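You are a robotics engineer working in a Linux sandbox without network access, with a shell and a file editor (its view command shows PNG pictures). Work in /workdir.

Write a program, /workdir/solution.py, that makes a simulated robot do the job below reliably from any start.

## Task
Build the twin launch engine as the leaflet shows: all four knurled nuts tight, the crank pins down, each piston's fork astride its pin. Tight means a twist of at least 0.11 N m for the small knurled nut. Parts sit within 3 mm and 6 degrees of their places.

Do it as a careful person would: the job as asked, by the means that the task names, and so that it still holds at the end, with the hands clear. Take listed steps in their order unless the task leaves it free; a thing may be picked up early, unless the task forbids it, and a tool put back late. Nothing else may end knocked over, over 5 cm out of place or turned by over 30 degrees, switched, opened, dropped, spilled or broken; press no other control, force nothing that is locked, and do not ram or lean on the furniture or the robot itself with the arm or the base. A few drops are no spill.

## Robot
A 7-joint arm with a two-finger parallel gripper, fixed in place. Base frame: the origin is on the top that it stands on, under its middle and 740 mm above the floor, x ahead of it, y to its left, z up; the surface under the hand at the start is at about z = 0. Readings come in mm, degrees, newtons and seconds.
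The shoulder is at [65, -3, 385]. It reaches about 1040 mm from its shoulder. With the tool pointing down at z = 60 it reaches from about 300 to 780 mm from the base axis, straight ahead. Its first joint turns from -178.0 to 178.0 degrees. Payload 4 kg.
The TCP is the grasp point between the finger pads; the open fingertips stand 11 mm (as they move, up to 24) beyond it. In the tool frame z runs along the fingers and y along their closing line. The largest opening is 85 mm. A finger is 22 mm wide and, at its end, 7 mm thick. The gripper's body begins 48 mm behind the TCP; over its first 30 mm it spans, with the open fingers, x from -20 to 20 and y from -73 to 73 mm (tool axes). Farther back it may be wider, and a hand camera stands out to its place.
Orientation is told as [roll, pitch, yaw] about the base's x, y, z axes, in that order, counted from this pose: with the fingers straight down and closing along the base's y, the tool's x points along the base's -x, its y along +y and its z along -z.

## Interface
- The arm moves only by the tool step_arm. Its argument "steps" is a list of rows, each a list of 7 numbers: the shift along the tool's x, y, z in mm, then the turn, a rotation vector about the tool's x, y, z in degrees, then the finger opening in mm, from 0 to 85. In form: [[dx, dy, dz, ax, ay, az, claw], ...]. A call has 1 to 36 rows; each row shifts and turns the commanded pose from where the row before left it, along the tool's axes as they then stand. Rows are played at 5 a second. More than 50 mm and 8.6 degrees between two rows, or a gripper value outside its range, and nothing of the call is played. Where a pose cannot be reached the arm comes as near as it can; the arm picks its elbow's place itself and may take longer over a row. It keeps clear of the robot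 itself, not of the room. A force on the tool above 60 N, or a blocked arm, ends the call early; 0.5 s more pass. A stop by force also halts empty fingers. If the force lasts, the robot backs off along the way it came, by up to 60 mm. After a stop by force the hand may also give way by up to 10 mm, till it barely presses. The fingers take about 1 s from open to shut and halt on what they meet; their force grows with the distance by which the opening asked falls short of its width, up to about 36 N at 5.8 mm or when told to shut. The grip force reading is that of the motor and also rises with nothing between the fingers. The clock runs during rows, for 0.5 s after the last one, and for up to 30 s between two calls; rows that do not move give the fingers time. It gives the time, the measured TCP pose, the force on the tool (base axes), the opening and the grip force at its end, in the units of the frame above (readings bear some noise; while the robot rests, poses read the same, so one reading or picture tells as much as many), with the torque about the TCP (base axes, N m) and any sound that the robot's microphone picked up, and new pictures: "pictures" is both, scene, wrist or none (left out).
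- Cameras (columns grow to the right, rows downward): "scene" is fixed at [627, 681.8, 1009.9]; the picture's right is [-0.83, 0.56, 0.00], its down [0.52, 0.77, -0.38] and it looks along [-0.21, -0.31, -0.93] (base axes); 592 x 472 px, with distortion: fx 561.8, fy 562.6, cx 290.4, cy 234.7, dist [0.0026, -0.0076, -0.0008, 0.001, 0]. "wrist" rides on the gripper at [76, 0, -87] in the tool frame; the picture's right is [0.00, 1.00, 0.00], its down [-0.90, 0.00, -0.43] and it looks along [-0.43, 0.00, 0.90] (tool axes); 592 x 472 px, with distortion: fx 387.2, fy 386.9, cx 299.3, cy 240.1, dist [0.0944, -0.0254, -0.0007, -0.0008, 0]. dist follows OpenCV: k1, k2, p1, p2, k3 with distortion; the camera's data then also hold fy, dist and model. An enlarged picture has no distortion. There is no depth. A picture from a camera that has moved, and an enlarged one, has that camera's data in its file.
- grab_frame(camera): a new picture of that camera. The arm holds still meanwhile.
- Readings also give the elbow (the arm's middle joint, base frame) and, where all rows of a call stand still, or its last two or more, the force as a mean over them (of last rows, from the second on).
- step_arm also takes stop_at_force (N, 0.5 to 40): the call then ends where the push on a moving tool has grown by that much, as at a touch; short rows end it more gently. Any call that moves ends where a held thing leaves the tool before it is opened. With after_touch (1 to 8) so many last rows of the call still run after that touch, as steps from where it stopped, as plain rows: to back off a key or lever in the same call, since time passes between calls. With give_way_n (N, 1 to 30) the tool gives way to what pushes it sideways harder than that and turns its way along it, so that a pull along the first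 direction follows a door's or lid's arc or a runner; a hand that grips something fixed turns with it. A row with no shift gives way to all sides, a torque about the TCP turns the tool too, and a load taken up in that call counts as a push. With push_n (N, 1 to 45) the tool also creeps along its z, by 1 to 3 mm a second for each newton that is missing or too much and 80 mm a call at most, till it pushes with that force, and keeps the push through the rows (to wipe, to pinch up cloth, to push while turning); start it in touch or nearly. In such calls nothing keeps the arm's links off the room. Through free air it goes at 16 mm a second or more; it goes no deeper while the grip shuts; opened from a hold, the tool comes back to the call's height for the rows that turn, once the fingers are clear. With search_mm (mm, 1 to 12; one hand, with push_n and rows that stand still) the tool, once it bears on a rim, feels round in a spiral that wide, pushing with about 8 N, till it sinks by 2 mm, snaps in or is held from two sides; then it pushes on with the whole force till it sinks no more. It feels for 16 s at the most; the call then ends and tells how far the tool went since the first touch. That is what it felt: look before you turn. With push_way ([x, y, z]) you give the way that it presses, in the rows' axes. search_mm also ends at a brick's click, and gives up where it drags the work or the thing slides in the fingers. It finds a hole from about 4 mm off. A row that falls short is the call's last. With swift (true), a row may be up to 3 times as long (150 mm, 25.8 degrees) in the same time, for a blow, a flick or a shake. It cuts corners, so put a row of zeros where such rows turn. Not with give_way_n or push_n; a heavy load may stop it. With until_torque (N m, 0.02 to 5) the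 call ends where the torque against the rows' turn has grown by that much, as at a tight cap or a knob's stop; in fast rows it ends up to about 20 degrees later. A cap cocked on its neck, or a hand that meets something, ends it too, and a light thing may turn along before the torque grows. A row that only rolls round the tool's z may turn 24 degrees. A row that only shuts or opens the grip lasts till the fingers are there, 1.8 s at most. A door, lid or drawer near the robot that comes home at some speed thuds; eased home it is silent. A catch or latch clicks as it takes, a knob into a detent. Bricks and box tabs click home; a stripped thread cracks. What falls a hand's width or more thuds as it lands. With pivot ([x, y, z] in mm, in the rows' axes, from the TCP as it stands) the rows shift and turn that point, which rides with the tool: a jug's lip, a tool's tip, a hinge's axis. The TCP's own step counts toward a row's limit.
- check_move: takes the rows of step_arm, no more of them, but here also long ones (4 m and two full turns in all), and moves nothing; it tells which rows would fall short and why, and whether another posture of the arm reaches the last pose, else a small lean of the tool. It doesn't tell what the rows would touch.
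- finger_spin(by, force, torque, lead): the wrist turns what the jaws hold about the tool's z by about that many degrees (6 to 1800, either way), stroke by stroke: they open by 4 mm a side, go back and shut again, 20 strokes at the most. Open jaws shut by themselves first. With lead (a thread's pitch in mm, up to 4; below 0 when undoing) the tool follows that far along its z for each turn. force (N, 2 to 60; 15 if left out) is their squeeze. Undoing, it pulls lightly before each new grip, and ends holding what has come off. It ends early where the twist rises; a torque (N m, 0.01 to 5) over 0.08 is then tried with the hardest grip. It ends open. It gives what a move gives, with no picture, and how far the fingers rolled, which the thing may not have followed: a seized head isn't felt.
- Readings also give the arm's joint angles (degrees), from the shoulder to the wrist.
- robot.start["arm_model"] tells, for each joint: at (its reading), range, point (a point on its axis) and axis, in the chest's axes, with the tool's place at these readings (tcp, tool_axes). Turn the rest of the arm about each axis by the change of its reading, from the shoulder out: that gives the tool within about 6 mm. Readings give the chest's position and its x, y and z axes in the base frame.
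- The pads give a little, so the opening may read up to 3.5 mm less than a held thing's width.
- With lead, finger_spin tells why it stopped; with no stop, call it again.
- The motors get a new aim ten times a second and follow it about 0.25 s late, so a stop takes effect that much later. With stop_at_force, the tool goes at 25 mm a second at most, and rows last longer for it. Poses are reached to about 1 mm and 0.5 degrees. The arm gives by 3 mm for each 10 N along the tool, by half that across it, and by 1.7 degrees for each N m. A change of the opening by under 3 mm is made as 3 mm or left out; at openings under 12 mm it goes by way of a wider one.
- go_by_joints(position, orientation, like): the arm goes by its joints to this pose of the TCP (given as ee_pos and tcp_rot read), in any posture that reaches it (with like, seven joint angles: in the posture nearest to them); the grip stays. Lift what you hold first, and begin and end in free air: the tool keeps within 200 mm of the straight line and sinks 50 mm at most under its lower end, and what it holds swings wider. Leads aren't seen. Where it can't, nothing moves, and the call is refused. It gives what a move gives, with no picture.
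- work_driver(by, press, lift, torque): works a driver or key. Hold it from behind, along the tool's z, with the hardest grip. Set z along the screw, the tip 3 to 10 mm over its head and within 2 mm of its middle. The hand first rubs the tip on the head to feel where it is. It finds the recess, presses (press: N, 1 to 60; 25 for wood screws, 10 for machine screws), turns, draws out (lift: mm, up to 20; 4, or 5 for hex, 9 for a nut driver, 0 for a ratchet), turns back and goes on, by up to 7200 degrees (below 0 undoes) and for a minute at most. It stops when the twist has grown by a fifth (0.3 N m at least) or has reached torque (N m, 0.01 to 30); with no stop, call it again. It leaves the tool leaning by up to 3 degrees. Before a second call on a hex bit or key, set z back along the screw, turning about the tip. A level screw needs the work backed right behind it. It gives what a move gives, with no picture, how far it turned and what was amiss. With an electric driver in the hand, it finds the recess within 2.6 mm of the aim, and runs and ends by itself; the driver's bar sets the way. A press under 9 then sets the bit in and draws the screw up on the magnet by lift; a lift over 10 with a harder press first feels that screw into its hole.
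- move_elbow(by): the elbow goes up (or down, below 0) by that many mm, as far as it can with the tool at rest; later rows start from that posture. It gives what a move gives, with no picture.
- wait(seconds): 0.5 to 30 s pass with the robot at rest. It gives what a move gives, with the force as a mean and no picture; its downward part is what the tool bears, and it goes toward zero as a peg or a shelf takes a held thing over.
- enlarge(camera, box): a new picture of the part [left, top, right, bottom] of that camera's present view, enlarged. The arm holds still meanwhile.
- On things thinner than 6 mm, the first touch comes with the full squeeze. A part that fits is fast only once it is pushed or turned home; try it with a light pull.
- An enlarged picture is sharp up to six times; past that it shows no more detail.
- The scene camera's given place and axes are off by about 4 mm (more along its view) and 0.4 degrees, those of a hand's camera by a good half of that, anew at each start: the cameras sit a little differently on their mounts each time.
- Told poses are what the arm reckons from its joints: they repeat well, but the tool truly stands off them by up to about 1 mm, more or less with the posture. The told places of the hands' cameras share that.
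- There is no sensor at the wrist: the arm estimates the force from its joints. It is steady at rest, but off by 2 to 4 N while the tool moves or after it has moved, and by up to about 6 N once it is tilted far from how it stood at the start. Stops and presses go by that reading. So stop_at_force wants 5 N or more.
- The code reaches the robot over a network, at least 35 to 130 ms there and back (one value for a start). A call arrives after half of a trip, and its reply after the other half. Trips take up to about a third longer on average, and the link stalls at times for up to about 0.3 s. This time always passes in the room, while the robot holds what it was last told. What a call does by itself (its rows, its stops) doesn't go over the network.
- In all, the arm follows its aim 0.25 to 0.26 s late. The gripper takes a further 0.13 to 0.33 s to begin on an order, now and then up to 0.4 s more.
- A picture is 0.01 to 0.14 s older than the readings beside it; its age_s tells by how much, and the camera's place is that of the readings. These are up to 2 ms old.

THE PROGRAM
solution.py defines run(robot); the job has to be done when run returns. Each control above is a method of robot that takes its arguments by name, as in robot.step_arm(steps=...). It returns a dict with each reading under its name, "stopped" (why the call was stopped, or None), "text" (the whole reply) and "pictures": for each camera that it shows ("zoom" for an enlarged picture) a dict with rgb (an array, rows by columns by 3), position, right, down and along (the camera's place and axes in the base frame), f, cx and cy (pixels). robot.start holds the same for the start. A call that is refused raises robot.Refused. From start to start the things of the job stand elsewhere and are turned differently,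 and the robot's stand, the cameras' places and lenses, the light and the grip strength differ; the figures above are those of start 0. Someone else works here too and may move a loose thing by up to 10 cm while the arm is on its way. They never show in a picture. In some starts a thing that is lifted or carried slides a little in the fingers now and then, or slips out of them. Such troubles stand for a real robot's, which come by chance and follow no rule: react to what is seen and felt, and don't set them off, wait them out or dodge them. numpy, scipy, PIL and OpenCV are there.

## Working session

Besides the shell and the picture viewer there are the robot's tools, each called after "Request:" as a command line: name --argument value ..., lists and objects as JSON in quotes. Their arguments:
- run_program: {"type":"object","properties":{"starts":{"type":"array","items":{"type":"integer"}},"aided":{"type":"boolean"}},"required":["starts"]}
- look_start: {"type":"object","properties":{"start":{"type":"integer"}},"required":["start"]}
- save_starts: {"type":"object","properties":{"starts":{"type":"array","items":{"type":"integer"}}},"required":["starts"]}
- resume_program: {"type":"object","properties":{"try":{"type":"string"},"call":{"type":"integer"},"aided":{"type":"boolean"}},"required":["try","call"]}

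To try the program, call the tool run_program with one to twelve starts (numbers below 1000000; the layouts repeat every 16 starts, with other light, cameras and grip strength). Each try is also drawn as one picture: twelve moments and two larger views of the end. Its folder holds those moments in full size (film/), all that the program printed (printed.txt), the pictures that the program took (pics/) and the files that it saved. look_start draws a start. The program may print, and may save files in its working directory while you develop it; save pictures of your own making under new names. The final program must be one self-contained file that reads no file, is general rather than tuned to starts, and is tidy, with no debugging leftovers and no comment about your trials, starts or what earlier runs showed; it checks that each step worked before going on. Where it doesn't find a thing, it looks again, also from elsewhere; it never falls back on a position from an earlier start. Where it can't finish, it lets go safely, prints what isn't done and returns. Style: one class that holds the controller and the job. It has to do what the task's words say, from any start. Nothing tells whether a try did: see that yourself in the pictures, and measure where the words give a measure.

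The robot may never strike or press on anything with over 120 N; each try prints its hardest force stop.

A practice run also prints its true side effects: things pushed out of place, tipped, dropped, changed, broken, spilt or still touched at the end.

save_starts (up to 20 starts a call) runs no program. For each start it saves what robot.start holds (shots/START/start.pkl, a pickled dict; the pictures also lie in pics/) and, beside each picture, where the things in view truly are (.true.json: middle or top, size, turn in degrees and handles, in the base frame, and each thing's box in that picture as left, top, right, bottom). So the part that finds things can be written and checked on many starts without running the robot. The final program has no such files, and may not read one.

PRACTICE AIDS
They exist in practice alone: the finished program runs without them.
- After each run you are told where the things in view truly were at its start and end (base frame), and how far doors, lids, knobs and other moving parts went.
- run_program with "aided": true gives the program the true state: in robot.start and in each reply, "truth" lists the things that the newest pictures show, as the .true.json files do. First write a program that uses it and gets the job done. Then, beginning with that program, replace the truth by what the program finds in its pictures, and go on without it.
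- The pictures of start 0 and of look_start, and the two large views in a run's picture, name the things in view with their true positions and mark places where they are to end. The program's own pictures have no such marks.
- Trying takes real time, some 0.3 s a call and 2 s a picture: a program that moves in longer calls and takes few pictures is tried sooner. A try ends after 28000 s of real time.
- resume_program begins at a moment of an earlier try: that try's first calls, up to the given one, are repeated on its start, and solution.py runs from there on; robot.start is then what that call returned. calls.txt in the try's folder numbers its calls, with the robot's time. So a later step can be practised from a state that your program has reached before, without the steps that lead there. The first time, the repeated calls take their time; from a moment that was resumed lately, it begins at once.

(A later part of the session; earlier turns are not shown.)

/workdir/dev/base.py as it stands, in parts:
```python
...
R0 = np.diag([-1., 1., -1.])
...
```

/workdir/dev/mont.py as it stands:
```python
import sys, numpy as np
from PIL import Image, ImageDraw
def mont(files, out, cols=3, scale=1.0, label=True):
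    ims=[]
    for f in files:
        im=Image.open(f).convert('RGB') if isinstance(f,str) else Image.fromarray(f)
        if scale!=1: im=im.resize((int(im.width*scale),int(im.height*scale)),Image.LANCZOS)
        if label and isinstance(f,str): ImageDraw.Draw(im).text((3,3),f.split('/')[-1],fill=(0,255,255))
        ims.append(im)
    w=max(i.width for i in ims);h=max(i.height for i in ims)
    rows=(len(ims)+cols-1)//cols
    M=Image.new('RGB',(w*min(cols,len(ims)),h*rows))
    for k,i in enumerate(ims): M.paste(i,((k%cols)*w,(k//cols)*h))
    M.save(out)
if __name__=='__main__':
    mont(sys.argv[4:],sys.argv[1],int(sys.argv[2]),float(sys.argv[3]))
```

View /workdir/pics/m.png

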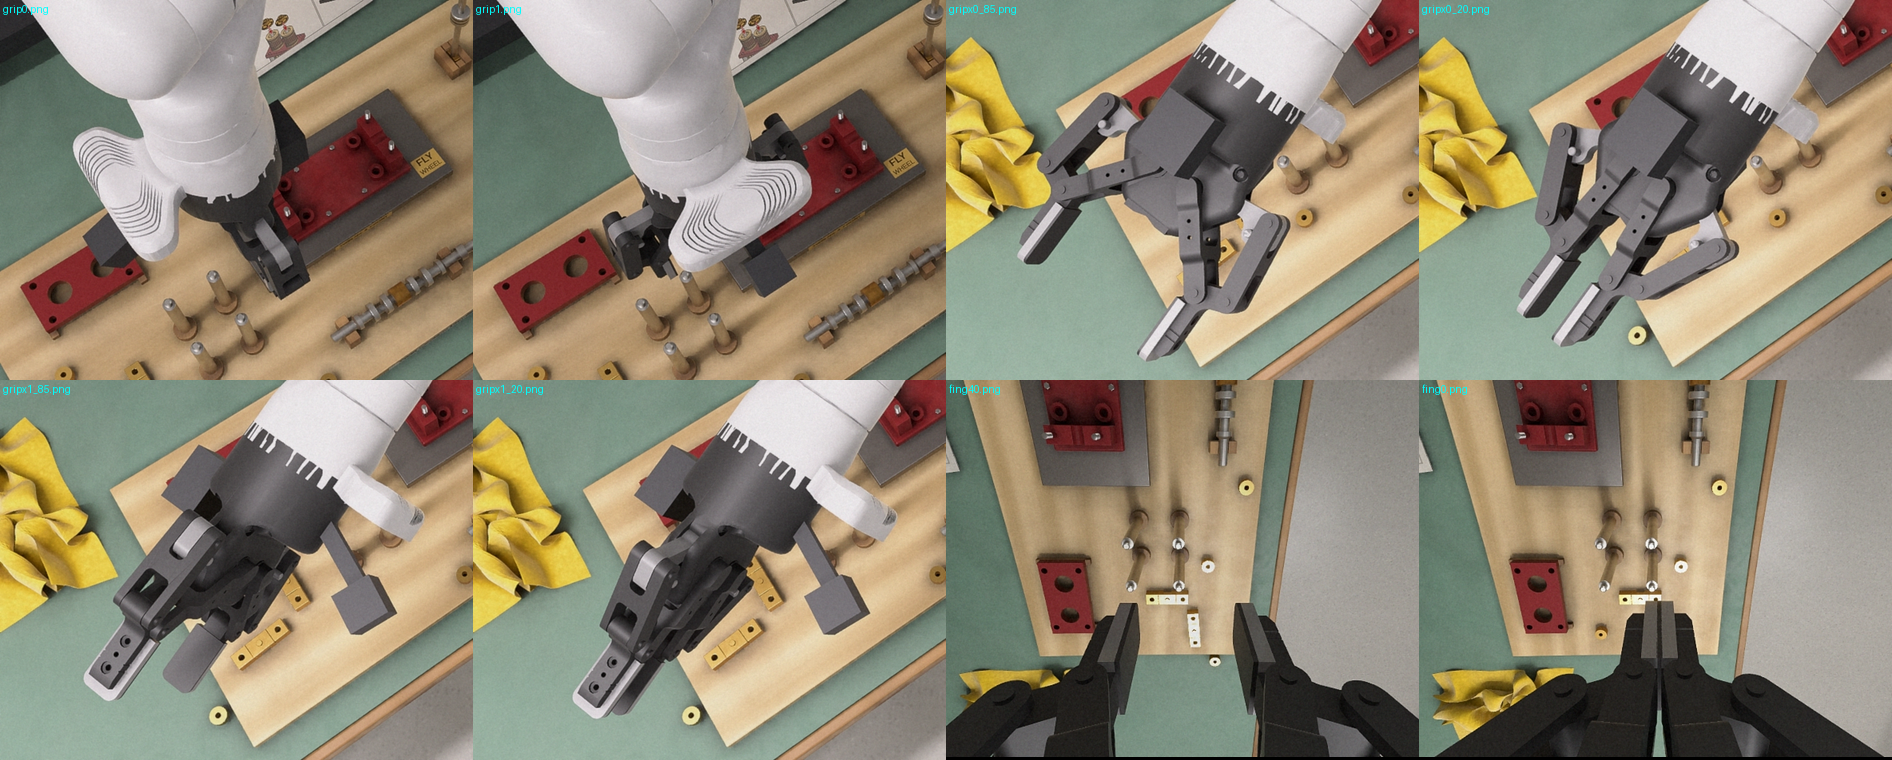

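```bash
cd /workdir; cat > dev/meas.py <<'EOF'
import pickle, numpy as np
def V(run,name): return pickle.load(open(f'/workdir/runs/{run}/{name}.pkl','rb'))[0]
def ray(c,u,v):
    d=c['along']+c['right']*(u-c['cx'])/c['f']+c['down']*(v-c['cy'])/c['f']; return np.array(c['position']),d/np.linalg.norm(d)
def tri(*obs):
    A=np.zeros((3,3));b=np.zeros(3)
    for c,u,v in obs:
        o,d=ray(c,u,v);M=np.eye(3)-np.outer(d,d);A+=M;b+=M@o
    return np.linalg.solve(A,b)
def onz(c,u,v,z):
    o,d=ray(c,u,v); return o+d*(z-o[2])/d[2]
def onp(c,u,v,p,n):
    o,d=ray(c,u,v); n=np.array(n,float); return o+d*((np.array(p)-o)@n)/(d@n)
EOF
cd dev; python3 - <<'EOF'
from meas import *
np.set_printoptions(precision=1,suppress=True)
t=V('004_start1','bed_top'); s=V('004_start1','bed_side')
for n,a,b in [('stud',(64,267),(93,364)),('stud',(494,267),(472,366)),('stud',(494,410),(449,419)),('sock',(163,262),(168,261)),('sock',(402,262),(399,261)),('sock',(163,379),(184,322)),('sock',(402,379),(388,322)),
  ('ped',(67,237),(77,295)),('ped',(115,237),(123,295)),('ped',(447,237),(442,296)),('ped',(496,237),(488,296)),('ped',(496,420),(461,378)),('base',(77,222),(73,213)),('base',(491,222),(495,213)),('hex',(223,237),(223,234)),('hex',(343,237),(344,234)),('hex',(343,400),(336,323))]:
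    print(n,tri((t,*a),(s,*b)))
print('plate',onz(t,578,161,22),onz(t,578,466,22),onz(s,300,152,22),onz(s,300,125,12))
print('saddle',onz(t,470,314,60),onz(t,470,345,60), 'label',onz(t,73,188,22),onz(t,73,245,22))
c=V('004_start1','crank_top_a'); c2=V('004_start1','crank_top_b')
print([round(onz(c,u-592,237,z)[1],1) for u,z in [(615,33),(762,41),(815,41),(942,41),(966,41),(1046,43),(1080,43),(1147,43),(1184,43)]])
print([round(onz(c2,u-1184,237,z)[1],1) for u,z in [(1193,43),(1224,43),(1326,43),(1359,43),(1395,43),(1462,43),(1497,43),(1571,41),(1599,41),(1766,33)]])
print([round(onz(c,u-592,v,33)[0],1) for u,v in [(700,208),(700,268),(790,190),(790,286),(1060,178),(1060,297),(1110,213),(1110,260)]])
print('vblock',onz(c,851-592,153,33),onz(c,922-592,321,33),onz(c2,1612-1184,153,33),onz(c2,1682-1184,321,33))
c=V('005_start1','crank_side')
print('crank side',[onp(c,u,v-476,[560,0,0],[1,0,0]) for u,v in [(550,712),(550,738),(260,693),(260,751),(310,676),(310,752),(335,686),(335,707)]])
c=V('005_start1','plat_top')
print('plat',[onz(c,u,v,29) for u,v in [(171,200),(432,200),(202,36),(398,36),(203,437),(399,437),(185,36),(221,36),(244,124),(358,124),(245,348),(359,348)]],[onz(c,u,v,19) for u,v in [(151,37),(451,37),(151,438)]])
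c=V('005_start1','plat_side'); print([onz(c,u-592,v,12) for u,v in [(617,90),(660,90),(1125,90),(1168,90)]])
c=V('005_start1','keep_top'); P=[onz(c,u-1184,v,24) for u,v in [(1264,191),(1701,157),(1711,274),(1272,310),(1327,245),(1647,220),(1302,245),(1352,245),(1393,182),(1576,168),(1465,233),(1510,233)]]; print('keep',P)
c=V('005_start1','keep_side'); print([onp(c,u-1184,v-476,[0,52,0],[0,1,0]) for u,v in [(1272,644),(1446,644),(1527,644),(1446,678),(1263,720),(1710,720)]],[onp(c,u-1184,v-476,[0,60,0],[0,1,0]) for u,v in [(1486,752),(1486,767),(1327,750)]])
c=V('005_start1','pis_side_a'); print('pis',[onp(c,u-592,v,[0,520,0],[0,1,0]) for u,v in [(833,62),(955,62),(832,148),(958,148),(868,445),(921,445),(894,453)]],[onp(c,u-592,v,[0,510,0],[0,1,0]) for u,v in [(894,42),(894,72),(894,80),(894,103),(894,111),(894,131)]])
c=V('005_start1','pis_side_b'); print([onz(c,u-1184,v,12) for u,v in [(1377,10),(1603,10)]]);y=onz(c,300,10,12)[1]; print([onp(c,u-1184,v,[0,y,0],[0,1,0]) for u,v in [(1374,117),(1607,117)]],[onp(c,u-1184,v,[0,520,0],[0,1,0]) for u,v in [(1438,170),(1540,170),(1466,200),(1512,200)]])
c=V('005_start1','pil_side_a'); print('pil',[onp(c,u-592,v-476,[0,169,0],[0,1,0]) for u,v in [(817,765),(962,765),(842,850),(928,850),(854,861),(914,861)]])
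c=V('005_start1','pil_side_b'); print([onp(c,u-1184,v-476,[0,169,0],[0,1,0]) for u,v in [(1352,662),(1626,668),(1358,570)]])
c=V('005_start1','cyl_side'); d=np.array([np.cos(np.radians(20)),np.sin(np.radians(20)),0]); o=np.array([555,568,0.])
print('cyl',[onp(c,u-1184,v,o-18.4*d,d)[2].round(1) for u,v in [(1490,53),(1490,77),(1490,117),(1490,133),(1490,266),(1490,284),(1490,327),(1490,356)]],[onz(c,u-1184,v,63) for u,v in [(1347,402),(1632,402),(1402,402),(1578,402),(1413,398),(1566,398)]],[onz(c,u-1184,v,12) for u,v in [(1437,56),(1542,56),(1490,40)]])
c=V('005_start1','head_side'); d=np.array([np.cos(np.radians(120)),np.sin(np.radians(120)),0]); o=np.array([450,534,0.]); e=np.cross([0,0,1],d)
print('head',[onp(c,u,v-476,o-19*d,d)[2].round(1) for u,v in [(306,571),(306,607),(306,618)]],[onp(c,u,v-476,o-8.5*d,d)[2].round(1) for u,v in [(306,671),(306,753)]],[((onz(c,u,v-476,33)-o)@e).round(1) for u,v in [(216,797),(397,797),(262,801),(352,801)]],onz(c,307,325,33))
c=V('005_start1','wheel_b'); d=np.array([np.cos(np.radians(18)),np.sin(np.radians(18)),0]); o=np.array([606,416,48.]); e=np.cross([0,0,1],d)
print('wheel',[((onp(c,u-592,v,o-8*d,d)-o)@e).round(1) for u,v in [(696,232),(1095,232),(745,228),(1046,228)]],[((onp(c,u-592,v,o-11*d,d)-o)@e).round(1) for u,v in [(833,214),(957,214),(859,212),(930,212),(866,215),(924,215)]])
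c=V('005_start1','wheel_a'); print([((onp(c,u,v,o+k*e,e)-o)@d).round(1) for u,v,k in [(246,250,-33),(349,250,-33),(237,230,0),(361,230,0)]])
c=V('004_start1','nut_top'); print('nut',[onz(c,u,v-476,24) for u,v in [(180,704),(417,704),(260,704),(338,704)]])
EOF
```

```text
stud [442.6 386.5  87.3]
stud [442.4 262.4  87.3]
stud [400.7 262.2  86.8]
sock [442.3 367.4  44.3]
sock [442.1 281.9  43.8]
sock [400.3 367.5  44. ]
sock [400.  281.6  43.4]
ped [451.3 393.8  66. ]
ped [451.3 378.3  65.9]
ped [451.1 270.8  65.7]
ped [451.1 255.1  65.7]
ped [391.3 253.4  64.6]
base [456.9 401.4  33.8]
base [456.6 247.1  33. ]
hex [451.3 346.7  38.7]
hex [451.2 302.6  38.4]
hex [391.2 302.7  38.4]
plate [480.9 208.7  22. ] [360.6 208.8  22. ] [476.2 318.7  22. ] [480.  318.7  12. ]
saddle [425.4 261.8  60. ] [415.  261.8  60. ] label [470.6 407.5  22. ] [448.2 407.6  22. ]
[np.float64(419.4), np.float64(392.3), np.float64(384.0), np.float64(363.9), np.float64(360.1), np.float64(347.3), np.float64(342.0), np.float64(331.5), np.float64(325.7)]
[np.float64(325.5), np.float64(320.7), np.float64(304.6), np.float64(299.4), np.float64(293.7), np.float64(283.2), np.float64(277.7), np.float64(265.4), np.float64(260.9), np.float64(230.4)]
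[np.float64(565.9), np.float64(556.0), np.float64(568.8), np.float64(553.0), np.float64(570.6), np.float64(551.0), np.float64(564.8), np.float64(557.1)]
vblock [574.8 380.5  33. ] [547.1 368.9  33. ] [574.8 256.   33. ] [546.9 244.4  33. ]
crank side [array([560. , 409.8,  29.4]), array([560. , 408.4,  38.8]), array([560. , 313.5,  22.7]), array([560. , 314.1,  43.7]), array([560. , 330.4,  16.2]), array([560. , 330.2,  44. ]), array([560. , 338.8,  20. ]), array([560. , 338.6,  27.8])]
plat [array([390.8,  55.1,  29. ]), array([335. ,  55.3,  29. ]), array([384. ,  20.1,  29. ]), array([342.2,  20.2,  29. ]), array([384.1, 105.7,  29. ]), array([342.3, 105.8,  29. ]), array([387.7,  20.1,  29. ]), array([380. ,  20.1,  29. ]), array([375.1,  38.9,  29. ]), array([350.8,  39. ,  29. ]), array([375.1,  86.7,  29. ]), array([350.8,  86.8,  29. ])] [array([396.3,  18.3,  19. ]), array([329.4,  18.6,  19. ]), array([396.6, 107.7,  19. ])]
[array([397.7, 117.1,  12. ]), array([397.7, 108.7,  12. ]), array([397.8,  17.2,  12. ]), array([397.8,   8.7,  12. ])]
keep [array([538.7,  36.6,  24. ]), array([543.1, -20.5,  24. ]), array([527.8, -21.8,  24. ]), array([523.1,  35.6,  24. ]), array([531.6,  28.4,  24. ]), array([534.9, -13.4,  24. ]), array([531.6,  31.7,  24. ]), array([531.6,  25.1,  24. ]), array([539.9,  19.8,  24. ]), array([541.7,  -4.2,  24. ]), array([533.2,  10.3,  24. ]), array([533.2,   4.5,  24. ])]
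[array([523.5,  52. ,  11.9]), array([500.5,  52. ,  12. ]), array([489.8,  52. ,  12. ]), array([500.5,  52. ,  17.2]), array([523.8,  52. ,  23.5]), array([466.5,  52. ,  23.6])] [array([495.2,  60. ,  23.9]), array([495.3,  60. ,  26.1]), array([516.4,  60. ,  23.5])]
pis [array([380.1, 520. , 101.3]), array([360.7, 520. , 101.3]), array([380.1, 520. , 115.7]), array([360.5, 520. , 115.7]), array([374.2, 520. , 160.6]), array([366.6, 520. , 160.6]), array([370.5, 520. , 161.7])] [array([370.4, 510. , 102.1]), array([370.4, 510. , 107. ]), array([370.4, 510. , 108.3]), array([370.4, 510. , 112. ]), array([370.4, 510. , 113.3]), array([370.4, 510. , 116.5])]
[array([387.4, 508.1,  12. ]), array([352.8, 508.2,  12. ])]
[array([387.3, 508.1,  31.9]), array([352.8, 508.1,  32. ])] [array([378.1, 520. ,  33.1]), array([362.4, 520. ,  33.1]), array([373.8, 520. ,  38.6]), array([366.8, 520. ,  38.6])]
pil [array([458.1, 169. ,  99.3]), array([470.2, 169. ,  99.3]), array([460.6, 169. , 106.5]), array([467.7, 169. , 106.5]), array([461.7, 169. , 107.4]), array([466.6, 169. , 107.4])]
[array([452.5, 169. ,  19.9]), array([475.8, 169. ,  20.5]), array([452.4, 169. ,  10.3])]
cyl [np.float64(19.2), np.float64(23.0), np.float64(29.1), np.float64(31.5), np.float64(50.5), np.float64(53.0), np.float64(58.7), np.float64(62.4)] [array([558.8, 549.6,  63. ]), array([546.3, 584.8,  63. ]), array([556.4, 556.3,  63. ]), array([548.7, 578.1,  63. ]), array([554.3, 557.2,  63. ]), array([547.7, 576. ,  63. ])] [array([551.4, 558.9,  12. ]), array([546.3, 573.2,  12. ]), array([544.9, 564.7,  12. ])]
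head [np.float64(18.4), np.float64(22.4), np.float64(23.6)] [np.float64(23.0), np.float64(32.1)] [np.float64(-9.1), np.float64(8.6), np.float64(-4.7), np.float64(4.2)] [450.4 533.8  33. ]
wheel [np.float64(-34.9), np.float64(35.9), np.float64(-26.2), np.float64(27.2)] [np.float64(-10.5), np.float64(11.3), np.float64(-5.9), np.float64(6.6), np.float64(-4.7), np.float64(5.5)]
[np.float64(8.7), np.float64(-6.9), np.float64(12.2), np.float64(-10.7)]
nut [array([591.3, 216. ,  24. ]), array([591.3, 199.1,  24. ]), array([591.3, 210.3,  24. ]), array([591.3, 204.7,  24. ])]
```

```bash
cd /workdir; cat > dev/geo.py <<'EOF'
"""dev geometry core (prototype)"""
import numpy as np, cv2
from types import SimpleNamespace as NS
from scipy.spatial.transform import Rotation as Rot
EYE=np.eye(3)
def rod(colour,r,lo,hi,at=(0,0),axis=2,bevel=0.0):
    c=np.roll([at[0],at[1],(lo+hi)/2],axis+1)
    return NS(colour=colour,round=True,centre=np.array(c,float),half=np.array([r,r,abs(hi-lo)/2],float),axes=np.roll(EYE,axis+1,0),bevel=bevel)
def box(colour,x,y,z,axes=EYE):
    b=np.array([s if isinstance(s,tuple) else (-s,s) for s in (x,y,z)],float)
    return NS(colour=colour,round=False,centre=axes@b.mean(1),half=np.abs(b[:,1]-b[:,0])/2,axes=axes,bevel=0.0)
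def solid_dist(s,P):
    q=(P-s.centre)@s.axes
    if s.round:
        a,b=np.hypot(q[...,0],q[...,1])-s.half[0],np.abs(q[...,2])-s.half[2]
        d=np.hypot(np.maximum(a,0),np.maximum(b,0))+np.minimum(np.maximum(a,b),0)
        return np.maximum(d,(a+b+s.bevel)*.7071) if s.bevel>0 else d
    q=np.abs(q)-s.half
    return np.linalg.norm(np.maximum(q,0),axis=-1)+np.minimum(q.max(-1),0)
def dist(sh,P):
    d=np.min([solid_dist(s,P) for s in sh.solids],0)
    for s in sh.holes: d=np.maximum(d,-solid_dist(s,P))
    return d
def span(s,O,D,shrink):
    o,d=(O-s.centre)@s.axes,D@s.axes
    d=np.where(np.abs(d)<1e-9,1e-9,d); h=s.half-shrink
    a,b=(-h-o)/d,(h-o)/d
    lo,hi=np.minimum(a,b),np.maximum(a,b)
    if not s.round: return lo.max(1),hi.min(1)
    A=d[:,0]**2+d[:,1]**2;B=(o[:,0]*d[:,0]+o[:,1]*d[:,1])/A
    w=B*B-(o[:,0]**2+o[:,1]**2-h[0]**2)/A
    root=np.sqrt(np.maximum(w,0))
    return np.maximum(lo[:,2],-B-root),np.minimum(hi[:,2],-B+root)
def hidden(sh,P,eye):
    D=eye-P;L=np.linalg.norm(D,axis=1);D=D/L[:,None]
    gaps=[span(s,P,D,-.15) for s in sh.holes]; out=np.zeros(len(P),bool)
    for s in sh.solids:
        lo,hi=span(s,P,D,.1+s.bevel/2); lo=np.maximum(lo,0);hi=np.minimum(hi,L)
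        hit=hi>lo+.05
        for a,b in gaps: hit&=~((a<=lo+.9)&(b>=hi-.9))
        out|=hit
    return out
def shape(items,step=1.0):
    sh=NS(solids=[s for s in items if s.colour!='hole'],holes=[s for s in items if s.colour=='hole'])
    P,T,A=[],[],[]
    for s in items:
        h=s.half
        if s.round:
            b=s.bevel; r=h[0]
            rings=[(r,h[2])] if not b else [(r-b,h[2]),(r,h[2]-abs(b))]
            for rr,z in rings:
                a=np.linspace(0,2*np.pi,max(12,int(2*np.pi*rr/step)),endpoint=False)+.05
                for e in (-1,1):
                    P.append(np.c_[rr*np.cos(a),rr*np.sin(a),0*a+e*z]@s.axes.T+s.centre);T.append(np.c_[-np.sin(a),np.cos(a),0*a]@s.axes.T)
            if s.colour!='hole':
                n=max(1,int(2*(h[2]-b)/step))
                for z in ((np.arange(n)+.5)/n*2-1)*(h[2]-b):
                    for e in (-1,1): A.append([*(s.centre+s.axes[:,2]*z),*(e*s.axes[:,2]),r])
        else:
            for k in range(3):
                n=max(1,int(2*h[k]/step));t=(np.arange(n)+.5)/n*2-1
                for e in (-1,1):
                    for f in (-1,1):
                        q=np.roll(np.c_[t,0*t+e,0*t+f],k,1)*h
                        P.append(q@s.axes.T+s.centre);T.append(np.tile(s.axes[:,k],(n,1)))
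    P,T=np.vstack(P),np.vstack(T)
    d=dist(sh,P);keep=(d>-.12)&(d<.12+max([abs(s.bevel) for s in sh.holes]+[0]))
    keep&=np.min([solid_dist(s,P) for s in sh.solids],0)<.12
    sh.P,sh.T,sh.A=P[keep],T[keep],np.array(A).reshape(-1,7)
    return sh
def outline(sh,eye):
    c,ax,r=sh.A[:,:3],sh.A[:,3:6],sh.A[:,6:]
    e=eye-c;e-=ax*(e*ax).sum(1,keepdims=True);d=np.linalg.norm(e,axis=1,keepdims=True)+1e-9;e/=d
    k=np.minimum(r/d,1);S=c+r*(k*e+np.sqrt(1-k*k)*np.cross(ax,e))
    ok=(k[:,0]<.9)
    P,T=np.vstack([sh.P,S[ok]]),np.vstack([sh.T,ax[ok]])
    seen=~hidden(sh,P,eye)
    return P[seen],T[seen]
def make_view(pic,mount=None):
    R=np.array([pic['right'],pic['down'],pic['along']]).T
    u,_,vt=np.linalg.svd(R);R=u@vt
    v=NS(rgb=pic['rgb'],p0=np.array(pic['position'],float),R0=R,f=pic['f'],c=np.array([pic['cx'],pic['cy']]))
    remount(v,np.zeros(6) if mount is None else mount)
    g=cv2.GaussianBlur(np.sqrt(pic['rgb'].astype(np.float32)+8),(0,0),.9)
    gx,gy=cv2.Sobel(g,-1,1,0,scale=1/8),cv2.Sobel(g,-1,0,1,scale=1/8)
    v.J=np.dstack([(gx*gx-gy*gy).sum(2),2*(gx*gy).sum(2)])
    v.noise=float(np.sqrt(np.median((gx*gx+gy*gy).sum(2))))
    return v
def remount(v,m):
    v.p=v.p0+v.R0@m[:3];v.R=v.R0@Rot.from_rotvec(m[3:6]).as_matrix()
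def project(v,P):
    q=(P-v.p)@v.R;return q[...,:2]/q[...,2:]*v.f+v.c,q
def matches(v,P,T,reach):
    """returns idx, normals, target offset along normal (px), strength"""
    uv,q=project(v,P);t=project(v,P+.1*T)[0]-uv;L=np.linalg.norm(t,axis=1)+1e-9;t/=L[:,None]
    ok=(q[:,2]>20)&(uv>3).all(1)&(uv<np.array(v.rgb.shape[1::-1])-4).all(1)&(L>.03*v.f/q[:,2])
    idx=np.flatnonzero(ok);uv,t=uv[ok],t[ok];n=np.c_[-t[:,1],t[:,0]]
    if not len(idx): return idx,n,np.zeros(0),np.zeros(0),uv
    s=np.arange(-int(2*reach)-2,int(2*reach)+3)
    g=(uv[:,None]+s[None,:,None]*n[:,None]).astype(np.float32)
    J=cv2.remap(v.J,g[...,0],g[...,1],cv2.INTER_LINEAR)
    e=np.sqrt(np.maximum(J[...,0]*(n[:,:1]**2-n[:,1:]**2)+J[...,1]*2*n[:,:1]*n[:,1:],0))
    a,b,c=e[:,:-2],e[:,1:-1],e[:,2:]
    off=s[1:-1]+np.clip(.5*(a-c)/np.minimum(a-2*b+c,-1e-9),-.5,.5)
    st=b*b/(b*b+(4*v.noise)**2)*((b>=a)&(b>c))
    k=np.argmax(st*np.exp(-.5*(off/reach)**2),1);i=np.arange(len(k))
    return idx,n,off[i,k],st[i,k],uv
def pix_jac(v,P,n):
    q=(P-v.p)@v.R
    return np.c_[n,-(n*q[:,:2]).sum(1)/q[:,2]]*(v.f/q[:,2:]),q
def seen_edges(v,sh,p,R,others=()):
    P,T=outline(sh,(v.p-p)@R)
    W=P@R.T+p;ok=np.ones(len(P),bool)
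    for osh,op,oR in others: ok&=~hidden(osh,(W-op)@oR,(v.p-op)@oR)
    return P[ok],T[ok]
def fit(views,sh,p,R,reaches=(2,1.2,.8,.5,.3,.2,.2),prior=None,others=lambda v:()):
    p=np.array(p,float)
    for it,mm in enumerate(reaches):
        H=np.diag([1e-2]*3+[1]*3);g=np.zeros(6);sc=[]
        for v in views:
            P,T=seen_edges(v,sh,p,R,others(v));W=P@R.T+p
            px=v.f/np.linalg.norm(p-v.p);reach=max(mm*px,1.)
            idx,n,off,st,_=matches(v,W,T@R.T,reach)
            if not len(idx): continue
            Jc,_=pix_jac(v,W[idx],n);Jw=Jc@v.R.T;J=np.c_[Jw,np.cross(W[idx]-p,Jw)]
            w=st/(1+(off/(.6*reach))**2)**2
            sc.append((w.mean(),np.sqrt((w*off**2).sum()/w.sum())/px))
            H+=J.T@(J*w[:,None]);g+=J.T@(w*off)
        if prior is not None: H+=np.diag(prior)
        d=np.linalg.solve(H,g);p=p+d[:3];R=Rot.from_rotvec(d[3:]).as_matrix()@R
    return p,R,np.round(sc,2)
def overlay(v,items,scale=1,crop=None,others=()):
    im=np.ascontiguousarray(v.rgb.copy())
    im=cv2.resize(im,None,fx=scale,fy=scale,interpolation=cv2.INTER_CUBIC)
    for sh,p,R in items:
        P,T=seen_edges(v,sh,p,R,others);uv,q=project(v,P@R.T+p)
        for u,w in (uv[q[:,2]>10]+.5)*scale-.5:
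            if 0<=u<im.shape[1]-1 and 0<=w<im.shape[0]-1: cv2.circle(im,(int(round(u*16)),int(round(w*16))),12,(0,255,255),-1,cv2.LINE_AA,4)
    return im
EOF
cat > dev/shapes.py <<'EOF'
from geo import *
PM=(-1,1)
def mk(step=1.0):
  S={}
  S['bed']=[box('grey',(-116,106),60,(12,24)),box('red',77,36,(24,36))]+[x for a in PM for x in (
    box('red',(54*a,70*a),30,(36,66)),rod('hole',5.3,54*a,70*a,(0,66),0),
    *[y for b in PM for y in (rod('steel',2.5,66,86,(62*a,21*b)),rod('red',8,36,44,(43*a,21*b)),rod('hole',3.8,36,44,(43*a,21*b),bevel=-1.3),rod('steel',2.3,36,38.5,(22*a,30*b)))])]
  S['nut']=[rod('brass',8.3,-6,6),rod('hole',2.8,-6,6)]
  S['keep']=[box('brass',8,(12*a,29*a),6) for a in PM]+[box('brass',8,12,6),box('hole',8,5.3,(-6,-.7)),rod('brass',2.9,6,9)]+[rod('hole',3,-6,6,(0,21*a)) for a in PM]
  S['wheel']=[rod('steel',36,-8,8,bevel=.8),rod('steel',11,-11,11),rod('hole',5.2,-11,11,bevel=-1.1),rod('red',27,-8,8)]
  S['pillar']=[rod('steel',6,7,87),rod('steel',3.5,0,95,bevel=1.1)]
  S['platform']=[box('red',54,28,5)]+[rod('hole',12.2,-5,5,(24*a,0)) for a in PM]+[rod('hole',3.85,-5,5,(43*a,21*b)) for a in PM for b in PM]
  S['cylinder']=[rod('brass',11.8,0,7),rod('brass',18.5,7,11),rod('stave',18,11,47),rod('brass',18.2,17,19.5),rod('brass',18.2,38.5,41),rod('brass',18.5,47,51),rod('hole',10.3,0,51,bevel=-1.3)]
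  S['head']=[rod('brass',10,0,6),rod('brass',19,6,11,bevel=.8),rod('brass',9,10,21,bevel=.8),rod('hole',4.4,0,21)]
  S['piston']=[box('brass',4,8,(0,21)),box('hole',4,4.3,(0,14)),rod('steel',3.5,21,89),rod('steel',9.8,89,104,bevel=.6),rod('steel',3.8,103,149,bevel=1.1)]
  S['crank']=[rod('brass',10,-8,8,axis=0),rod('steel',5,-14,14,axis=0),rod('steel',5,-81,-34,axis=0,bevel=1),rod('steel',5,34,105,axis=0,bevel=1),rod('steel',8,71.5,80,axis=0)]+[x for a in PM for x in (
    rod('steel',8,47.5*a,52*a,axis=0),rod('steel',4,18*a,30*a,(0,-10),0),
    *[y for lo,hi in ((13,18.7),(29.3,35)) for y in (rod('steel',10,lo*a,hi*a,axis=0),rod('steel',7,lo*a,hi*a,(0,-10),0))])]
  return {k:shape(v,step) for k,v in S.items()}
EOF
cat > dev/calib1.py <<'EOF'
from shapes import *
from meas import V
from mont import mont
import pickle
np.set_printoptions(precision=2,suppress=True,linewidth=200)
S=mk()
names=[('004_start1','bed_top'),('004_start1','bed_side'),('005_start1','bed_top2'),('005_start1','bed_top3'),('005_start1','bed_side2'),('005_start1','bed_end'),('004_start1','bed_top_a'),('004_start1','bed_top_b'),('004_start1','bed_side_a'),('004_start1','bed_side_b')]
vs=[make_view(V(*n)) for n in names]
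p=np.array([420,324.5,0]);R=Rot.from_euler('z',90,degrees=True).as_matrix();m=np.zeros(6);sh=S['bed']
for mm in (2,2,1.5,1,1,.7,.5,.5,.3,.3,.3,.3):
    H=np.diag([1e-2]*3+[1e9,1e9,1]+[10]*3+[1e6]*3);g=np.zeros(12);g[6:]=-np.diag(H)[6:]*m;sc=[]
    for v in vs:
        remount(v,m)
        P,T=seen_edges(v,sh,p,R);W=P@R.T+p;px=v.f/np.linalg.norm(p-v.p);reach=max(mm*px,1.)
        idx,n,off,st,_=matches(v,W,T@R.T,reach)
        Jc,q=pix_jac(v,W[idx],n);Jw=Jc@v.R.T;J=np.c_[Jw,np.cross(W[idx]-p,Jw),-Jc,-np.cross(q,Jc)]
        w=st/(1+(off/(.6*reach))**2)**2;sc.append(w.mean());w/=px**2/10
        H+=J.T@(J*w[:,None]);g+=J.T@(w*off)
    d=np.linalg.solve(H,g);p=p+d[:3];R=Rot.from_rotvec(d[3:6]).as_matrix()@R;m=m+d[6:]
print(p,Rot.from_matrix(R).as_euler('xyz',degrees=True),m[:3],np.degrees(m[3:]),np.array(sc))
for v in vs:
    remount(v,m);pp,RR,s=fit([v],sh,p,R,(1,.7,.5,.3,.3),prior=[0,0,0,1e10,1e10,1e10]);print(pp-p,s,v.noise)
pickle.dump((m,p,R),open('m1.pkl','wb'))
mont([overlay(vs[i],[(sh,p,R)]) for i in (2,1,5,6,8,4)],'../pics/m.png',3)
EOF
cd dev; time python3 calib1.py
```

```text
[420.56 325.33   0.54] [ 0.01 -0.01 89.62] [-0.36  1.7  -1.47] [ 0.3  -0.06  0.3 ] [0.24 0.25 0.31 0.33 0.23 0.21 0.23 0.32 0.12 0.24]
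[ 0.14  0.11 -0.16] [[0.31 0.15]] 0.08804680407047272
[-0.05  0.08 -0.06] [[0.26 0.16]] 0.10801882296800613
[ 0.1  -0.18  0.19] [[0.35 0.16]] 0.09573603421449661
[-0.12 -0.03  0.2 ] [[0.38 0.15]] 0.09223704785108566
[-0.21 -0.05 -0.19] [[0.24 0.18]] 0.11349896341562271
[-0.2   0.22  0.1 ] [[0.28 0.11]] 0.0954023227095604
[-0.18 -0.17  1.95] [[0.4  0.09]] 0.08344143629074097
[ 0.02 -0.55 -2.18] [[0.46 0.09]] 0.07872440665960312
[ 0.01  0.25 -0.11] [[0.19 0.12]] 0.09445322304964066
[-1.06 -0.24 -0.55] [[0.31 0.1 ]] 0.09170810133218765
real	0m3.869s
user	0m3.594s
sys	0m0.254s
```

View /workdir/pics/m.png

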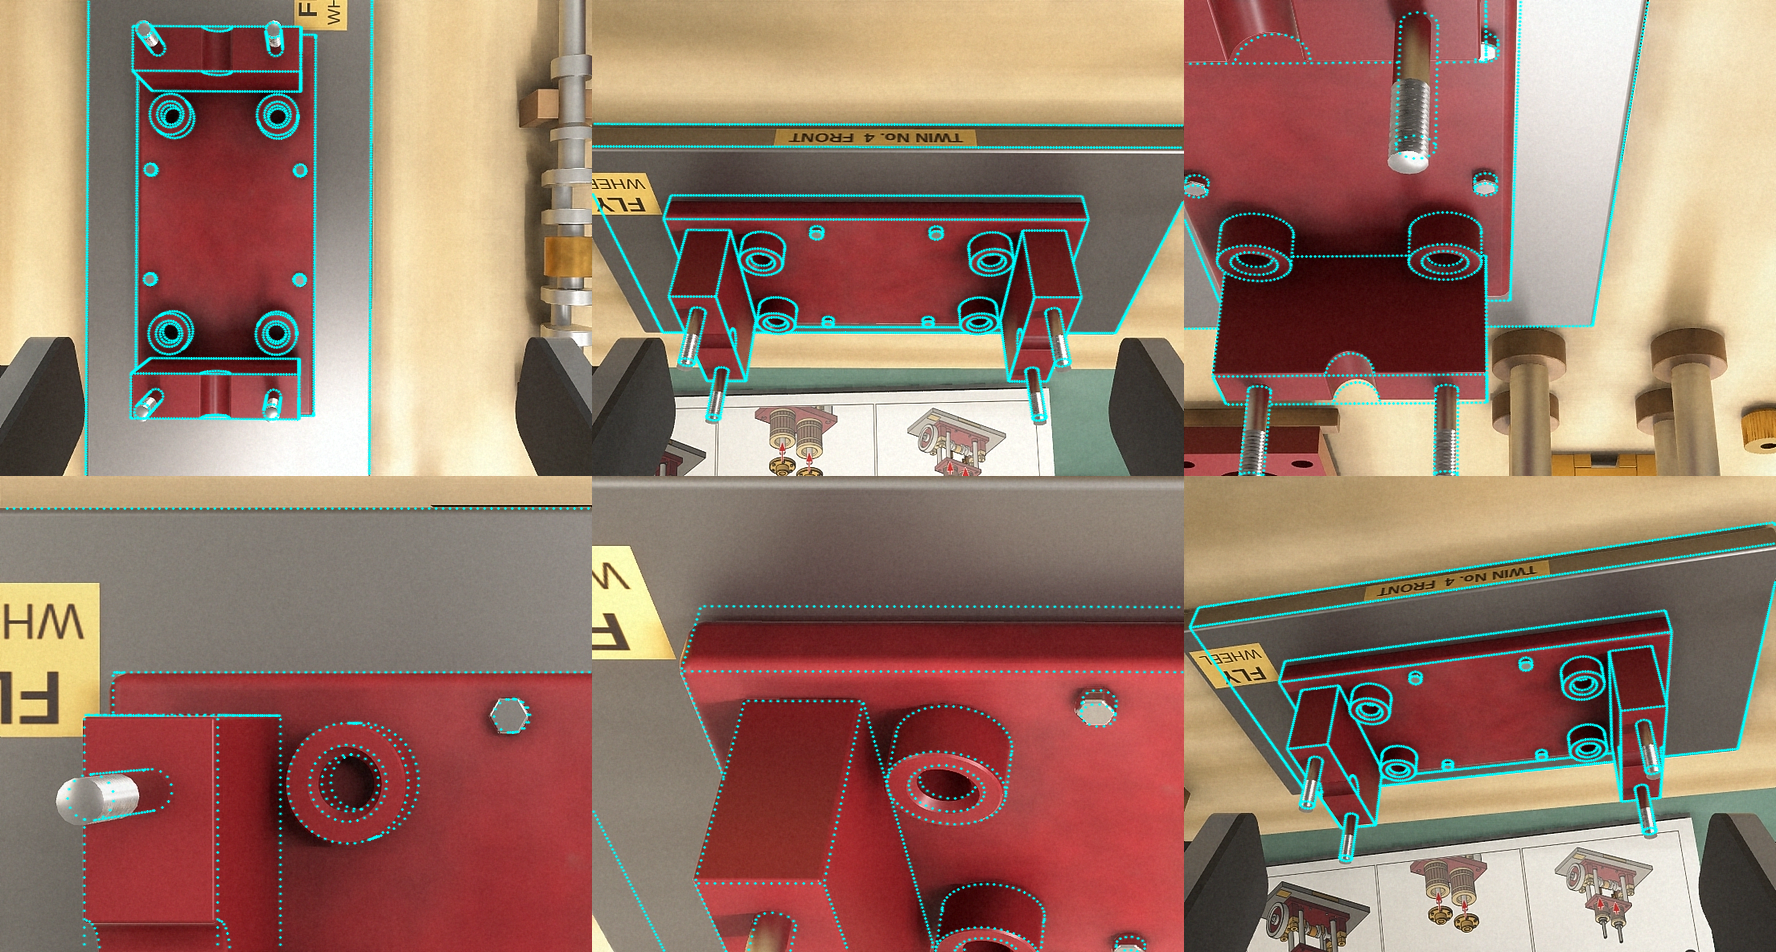

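```bash
cd /workdir/dev; cat > pfit.py <<'EOF'
from geo import *
from scipy.spatial import cKDTree
np.set_printoptions(precision=2,suppress=True,linewidth=200)
PM=(-1,1)
def pfit(fn,par,groups,m,fit_mount=False,upright=True,reaches=(1.5,1.5,1,1,.7,.7,.5,.5,.3,.3,.3),step=.7,viewshift=.25,zfix=False):
    """groups: list of [views,p,R] (one object each)"""
    keys=list(par);par=dict(par);p0=dict(par);nk=len(keys);m=m.copy()
    allv=[(gi,v) for gi,g in enumerate(groups) for v in g[0]]
    poses={}
    for gi,v in allv: poses.setdefault(tuple(np.round(v.p0,0)),len(poses))
    sh_=np.zeros((len(poses),3))
    N=nk+6+6*len(groups)+3*len(poses)
    for mm in reaches:
        sh=shape(fn(NS(**par)),step);pert=[shape(fn(NS(**{**par,k:par[k]+.013})),step) for k in keys]
        pr=np.r_[[2.]*nk,[10]*3+[1e6]*3 if fit_mount else [1e9]*3+[1e14]*3,np.tile([1e-2,1e-2,1e6 if zfix else 1e-2]+([1e11,1e11,10] if upright else [10]*3),len(groups)),[30/viewshift**2]*(3*len(poses))]
        H=np.diag(pr);g=np.zeros(N);g[:nk]=-2*np.array([par[k]-p0[k] for k in keys]);g[-3*len(poses):]=-pr[-1]*sh_.ravel();sc=[]
        for gi,v in allv:
            _,p,R=groups[gi];k=poses[tuple(np.round(v.p0,0))];p=p+sh_[k]
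            remount(v,m);eye=(v.p-p)@R
            P,T=outline(sh,eye);W=P@R.T+p;px=v.f/np.linalg.norm(p-v.p);reach=max(mm*px,1.)
            idx,n,off,st,_=matches(v,W,T@R.T,reach)
            Jc,q=pix_jac(v,W[idx],n);Jw=Jc@v.R.T;J=np.zeros((len(idx),N))
            for j,s2 in enumerate(pert):
                P2,_=outline(s2,eye);d,ii=cKDTree(P2).query(P[idx]);D=(P2[ii]-P[idx])*(d<.03)[:,None]
                J[:,j]=((D@R.T)*Jw).sum(1)/.013
            J[:,nk:nk+6]=np.c_[-Jc,-np.cross(q,Jc)];J[:,nk+6+6*gi:nk+12+6*gi]=np.c_[Jw,np.cross(W[idx]-p,Jw)]
            o=nk+6+6*len(groups)+3*k;J[:,o:o+3]=Jw
            w=st/(1+(off/(.6*reach))**2)**2;sc.append(w.mean());w/=px**2/10
            H+=J.T@(J*w[:,None]);g+=J.T@(w*off)
        d=np.linalg.solve(H,g)
        for j,k in enumerate(keys): par[k]+=d[j]
        m+=d[nk:nk+6];sh_+=d[-3*len(poses):].reshape(-1,3)
        for gi,gr in enumerate(groups):
            e=d[nk+6+6*gi:nk+12+6*gi];gr[1]=gr[1]+e[:3];gr[2]=Rot.from_rotvec(e[3:]).as_matrix()@gr[2]
    sd=np.sqrt(np.diag(np.linalg.inv(H)))
    print(' '.join(f'{k}={par[k]:.2f}'+('?' if sd[j]>.15 else '') for j,k in enumerate(keys)))
    print('  scores',np.array(sc),'poses',[(g[1],Rot.from_matrix(g[2]).as_euler('xyz',degrees=True)) for g in groups])
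    if fit_mount: print('  mount',m[:3],np.degrees(m[3:]),'shifts',sh_.tolist().__len__(),np.abs(sh_).max(0))
    return par,m,shape(fn(NS(**par)),1.0)
def RZ(a): return Rot.from_euler('z',a,degrees=True).as_matrix()
EOF
cat > calib2.py <<'EOF'
from pfit import *
from meas import V
from mont import mont
import pickle
def bed(k):
  return [box('grey',(-k.pu0,k.pu1),k.pv,(12,k.pz)),box('red',k.bu,k.bv,(k.pz,k.bz))]+[x for a in PM for x in (
    box('red',(k.u0*a,k.u1*a),k.pedv,(k.bz,k.pedz)),rod('hole',k.sad,k.u0*a,k.u1*a,(0,k.pedz),0),
    *[y for b in PM for y in (rod('steel',k.sr,k.pedz,k.sz,(k.su*a,k.sv*b),bevel=1.2),rod('red',k.kr,k.bz,k.kz,(k.ku*a,k.kv*b)),rod('hole',k.hr,k.bz,k.kz,(k.ku*a,k.kv*b),bevel=-k.hb),rod('steel',2.3,k.bz,k.xz,(k.xu*a,k.xv*b)))])]
par=dict(pu0=116,pu1=116,pv=60,pz=26,bu=77,bv=36,bz=36,u0=54,u1=70,pedv=30,pedz=66,sad=5.3,sr=2.5,sz=87.5,su=62,sv=21,kr=8,kz=44,ku=43,kv=21,hr=3.8,hb=1.3,xz=38.5,xu=22,xv=30)
names=[('004_start1','bed_top'),('004_start1','bed_side'),('005_start1','bed_top2'),('005_start1','bed_top3'),('005_start1','bed_side2'),('005_start1','bed_end'),('004_start1','bed_top_a'),('004_start1','bed_top_b'),('004_start1','bed_side_a'),('004_start1','bed_side_b')]
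vs=[make_view(V(*n)) for n in names]
m,p,R=pickle.load(open('m1.pkl','rb'))
G=[[vs,p,R]]
par,m,sh=pfit(bed,par,G,m,True)
pickle.dump((m,G[0][1],G[0][2]),open('m2.pkl','wb'))
Z=lambda *n:[make_view(V(*(x if isinstance(x,tuple) else ('005_start1',x))),m) for x in n]
A=lambda *a:np.array(a,float)
out=[]
def do(name,fn,par,groups,show,**kw):
    print(name);par,_,sh=pfit(fn,par,groups,m,**kw)
    for gi,vi in show: out.append(overlay(groups[gi][0][vi],[(sh,groups[gi][1],groups[gi][2])]))
do('nut',lambda k:[rod('brass',k.r,-6,k.h),rod('hole',k.hr,-6,k.h)],dict(r=8.3,h=6,hr=2.8),[[Z(('004_start1','nut_top'),('004_start1','nut_side')),A(590,208,18.5),EYE]],[])
do('keep',lambda k:[box('brass',k.w,(k.s*a,k.l*a),(-6,k.h)) for a in PM]+[box('brass',k.w,k.s,(-6,k.h)),box('hole',k.w,k.nw,(-6,k.nh)),rod('brass',k.cr,k.h,k.ch)]+[rod('hole',k.hr,-6,k.h,(0,k.hv*a)) for a in PM],
  dict(w=8,s=12,l=29,h=6,nw=5.3,nh=-.7,cr=2.9,ch=9,hr=3,hv=21),[[Z('keep_top'),A(532,8,18.5),RZ(-175)],[Z('keep_side','pil_side'),A(495,60,18.5),RZ(90)]],[(1,0)],zfix=True)
do('wheel',lambda k:[rod('steel',k.r,-k.w,k.w,bevel=k.b),rod('steel',k.hr,-k.hw,k.hw),rod('hole',k.bore,-k.hw,k.hw,bevel=-k.bb),rod('red',k.ri,-k.w,k.w)],dict(r=36,w=8,b=.8,hr=11,hw=11,bore=5.2,bb=1.1,ri=27),
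  [[Z('wheel_a','wheel_b','crank_side'),A(606,416,48.5),RZ(18)@Rot.from_euler('y',90,degrees=True).as_matrix()]],[(0,1)],upright=False)
do('pillar',lambda k:[rod('steel',k.r,7,k.sh),rod('steel',k.tr,0,95,bevel=k.b)],dict(r=6,sh=87,tr=3.5,b=1.1),[[Z('pil_side','pil_side_a','bed_end'),A(463.5,169,13.5),EYE]],[(0,1)])
do('plat',lambda k:[box('red',k.u,k.v,k.h)]+[rod('hole',k.R,-k.h,k.h,(k.cu*a,0)) for a in PM]+[rod('hole',k.r,-k.h,k.h,(k.hu*a,k.hv*b)) for a in PM for b in PM],dict(u=54,v=28,h=5,R=12.2,cu=24,r=3.85,hu=43,hv=21),[[Z('plat_top','plat_side'),A(363,63,24.5),RZ(90)]],[])
do('cyl',lambda k:[rod('brass',k.sr,0,k.z0),rod('brass',k.r,k.z0,k.z1),rod('stave',k.r2,k.z1,k.z6),rod('brass',k.r2+.2,k.z2,k.z3),rod('brass',k.r2+.2,k.z4,k.z5),rod('brass',k.r,k.z6,51),rod('hole',k.br,0,51,bevel=-k.bb)],dict(sr=11.8,z0=6,z1=10,z2=16,z3=18.5,z4=38,z5=40.5,z6=47,r=18.5,r2=18,br=10.3,bb=1.3),[[Z('cyl_side'),A(555,568,12.5),EYE]],[(0,0)],zfix=True)
do('head',lambda k:[rod('brass',10,0,k.z0),rod('brass',k.r,k.z0,k.z1,bevel=k.b),rod('brass',k.br,k.z1-1,k.top,bevel=k.b),rod('hole',k.hr,0,k.top)],dict(z0=5,z1=10,r=19,b=.8,br=9,top=21,hr=4.4),[[Z('head_side','head_top','pis_side'),A(450,534,12.5),EYE]],[(0,0)],zfix=True)
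do('piston',lambda k:[box('brass',k.ft,k.fw,(17,k.fh)),rod('steel',k.r0,k.fh,k.z0),rod('steel',k.r,k.z0,k.z1,bevel=.6),rod('steel',k.r1,k.z1-1,149,bevel=1.1),rod('dark',k.r,k.a,k.a+1.2),rod('dark',k.r,k.b,k.b+1.2)],dict(ft=4,fw=8,fh=21,r0=3.5,z0=89,z1=104,r=9.8,r1=3.8,a=94.5,b=99.5),[[Z('pis_side','pis_side_a','pis_side_b'),A(370,520,12.5),RZ(90)]],[(0,1)],zfix=True,upright=False)
do('crank',lambda k:[rod('brass',k.R,-k.sl,k.sl,axis=0),rod('steel',k.r,-14,14,axis=0),rod('steel',k.r,-k.e0,-33,axis=0,bevel=1),rod('steel',k.r,33,k.e1,axis=0,bevel=1),rod('steel',k.cr,k.o0,k.o1,axis=0)]+[x for a in PM for x in (
    rod('steel',k.cr,k.c0*a,k.c1*a,axis=0),rod('steel',k.pr,18*a,30*a,(0,-k.th),0),
    *[y for lo,hi in ((k.w0,k.w1),(k.w2,k.w3)) for y in (rod('steel',k.wr,lo*a,hi*a,axis=0),rod('steel',k.wr2,lo*a,hi*a,(0,-k.th),0))])],
  dict(R=10,sl=8,r=5,e0=81,e1=105,cr=8,o0=71.5,o1=80,c0=47.5,c1=52,pr=4,th=10,w0=13,w1=18.7,w2=29.3,w3=35,wr=10,wr2=7),
  [[Z('crank_side','crank_side_a','crank_side_b','crank_end',*[('004_start1',x) for x in ('crank_top','crank_top_a','crank_top_b','crank_side','crank_side_a','crank_side_b')]),A(560,313.5,34),RZ(90)]],[(0,1),(0,3),(0,5)],upright=False)
mont(out,'../pics/m.png',3,.8)
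EOF
time python3 calib2.py
```

```text
pu0=114.16 pu1=113.94 pv=59.53 pz=25.08 bu=76.79 bv=35.51 bz=34.90 u0=53.90 u1=69.58 pedv=29.76 pedz=65.00 sad=5.19 sr=2.49 sz=87.74 su=61.70 sv=20.88 kr=7.81 kz=44.41 ku=42.75 kv=20.90 hr=3.66 hb=1.14 xz=37.96 xu=21.87 xv=29.87
  scores [0.44 0.44 0.47 0.48 0.44 0.44 0.39 0.44 0.29 0.4 ] poses [(array([420.84, 325.13,   0.91]), array([ 0.01, -0.01, 89.93]))]
  mount [-0.08  0.01  0.02] [-0.11 -0.1   0.02] shifts 8 [0.31 0.22 0.13]
nut
r=8.29 h=5.01? hr=2.79
  scores [0.54 0.5 ] poses [(array([591.  , 208.04,  20.13]), array([0., 0., 0.]))]
keep
w=7.79 s=11.98 l=28.71 h=5.33 nw=5.34 nh=-0.86 cr=2.87 ch=8.48 hr=2.92 hv=20.86
  scores [0.67 0.51 0.32] poses [(array([532.62,   8.14,  18.5 ]), array([   0.  ,   -0.  , -175.44])), (array([495.34,  59.98,  18.5 ]), array([ 0.  ,  0.  , 90.26]))]
wheel
r=35.73 w=8.18 b=0.75 hr=10.95 hw=10.83 bore=5.18 bb=1.12 ri=26.77
  scores [0.26 0.55 0.31] poses [(array([607.13, 416.3 ,  48.  ]), array([ 0.11, 89.91, 18.05]))]
pillar
r=6.05 sh=86.65 tr=3.56 b=1.15
  scores [0.46 0.34 0.32] poses [(array([463.2 , 167.35,  12.46]), array([0., 0., 0.]))]
plat
u=53.85 v=27.95 h=4.92 R=12.20 cu=23.97 r=3.85 hu=42.92 hv=20.96
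  scores [0.78 0.88] poses [(array([363.55,  63.37,  23.79]), array([-0.  ,  0.  , 89.94]))]
cyl
sr=11.80? z0=7.51 z1=11.51 z2=17.33 z3=19.86 z4=38.54 z5=41.06 z6=46.94 r=18.70 r2=18.00 br=10.12 bb=1.52
  scores [0.73] poses [(array([554.35, 567.36,  12.5 ]), array([ 0., -0., -0.]))]
head
z0=6.34 z1=10.28 r=18.90 b=0.00 br=8.99 top=20.36 hr=4.53
  scores [0.55 0.81 0.6 ] poses [(array([450.62, 534.39,  12.5 ]), array([ 0., -0.,  0.]))]
piston
ft=3.25 fw=8.64 fh=18.27 r0=3.54 z0=87.51 z1=103.24 r=9.96 r1=3.96 a=93.22 b=98.25
  scores [0.5  0.55 0.46] poses [(array([371.07, 522.66,  12.5 ]), array([-0.  ,  0.81, 90.18]))]
crank
R=9.86 sl=7.96 r=4.97 e0=79.92 e1=105.00 cr=7.97 o0=71.92 o1=79.40 c0=46.77 c1=51.23 pr=4.01 th=8.95 w0=13.01 w1=18.81 w2=28.97 w3=34.73 wr=9.71 wr2=7.91
  scores [0.35 0.46 0.53 0.46 0.44 0.53 0.59 0.47 0.53 0.55] poses [(array([560.46, 313.1 ,  34.1 ]), array([-0.08, -0.09, 89.96]))]
real	0m56.803s
user	1m15.344s
sys	0m0.402s
```

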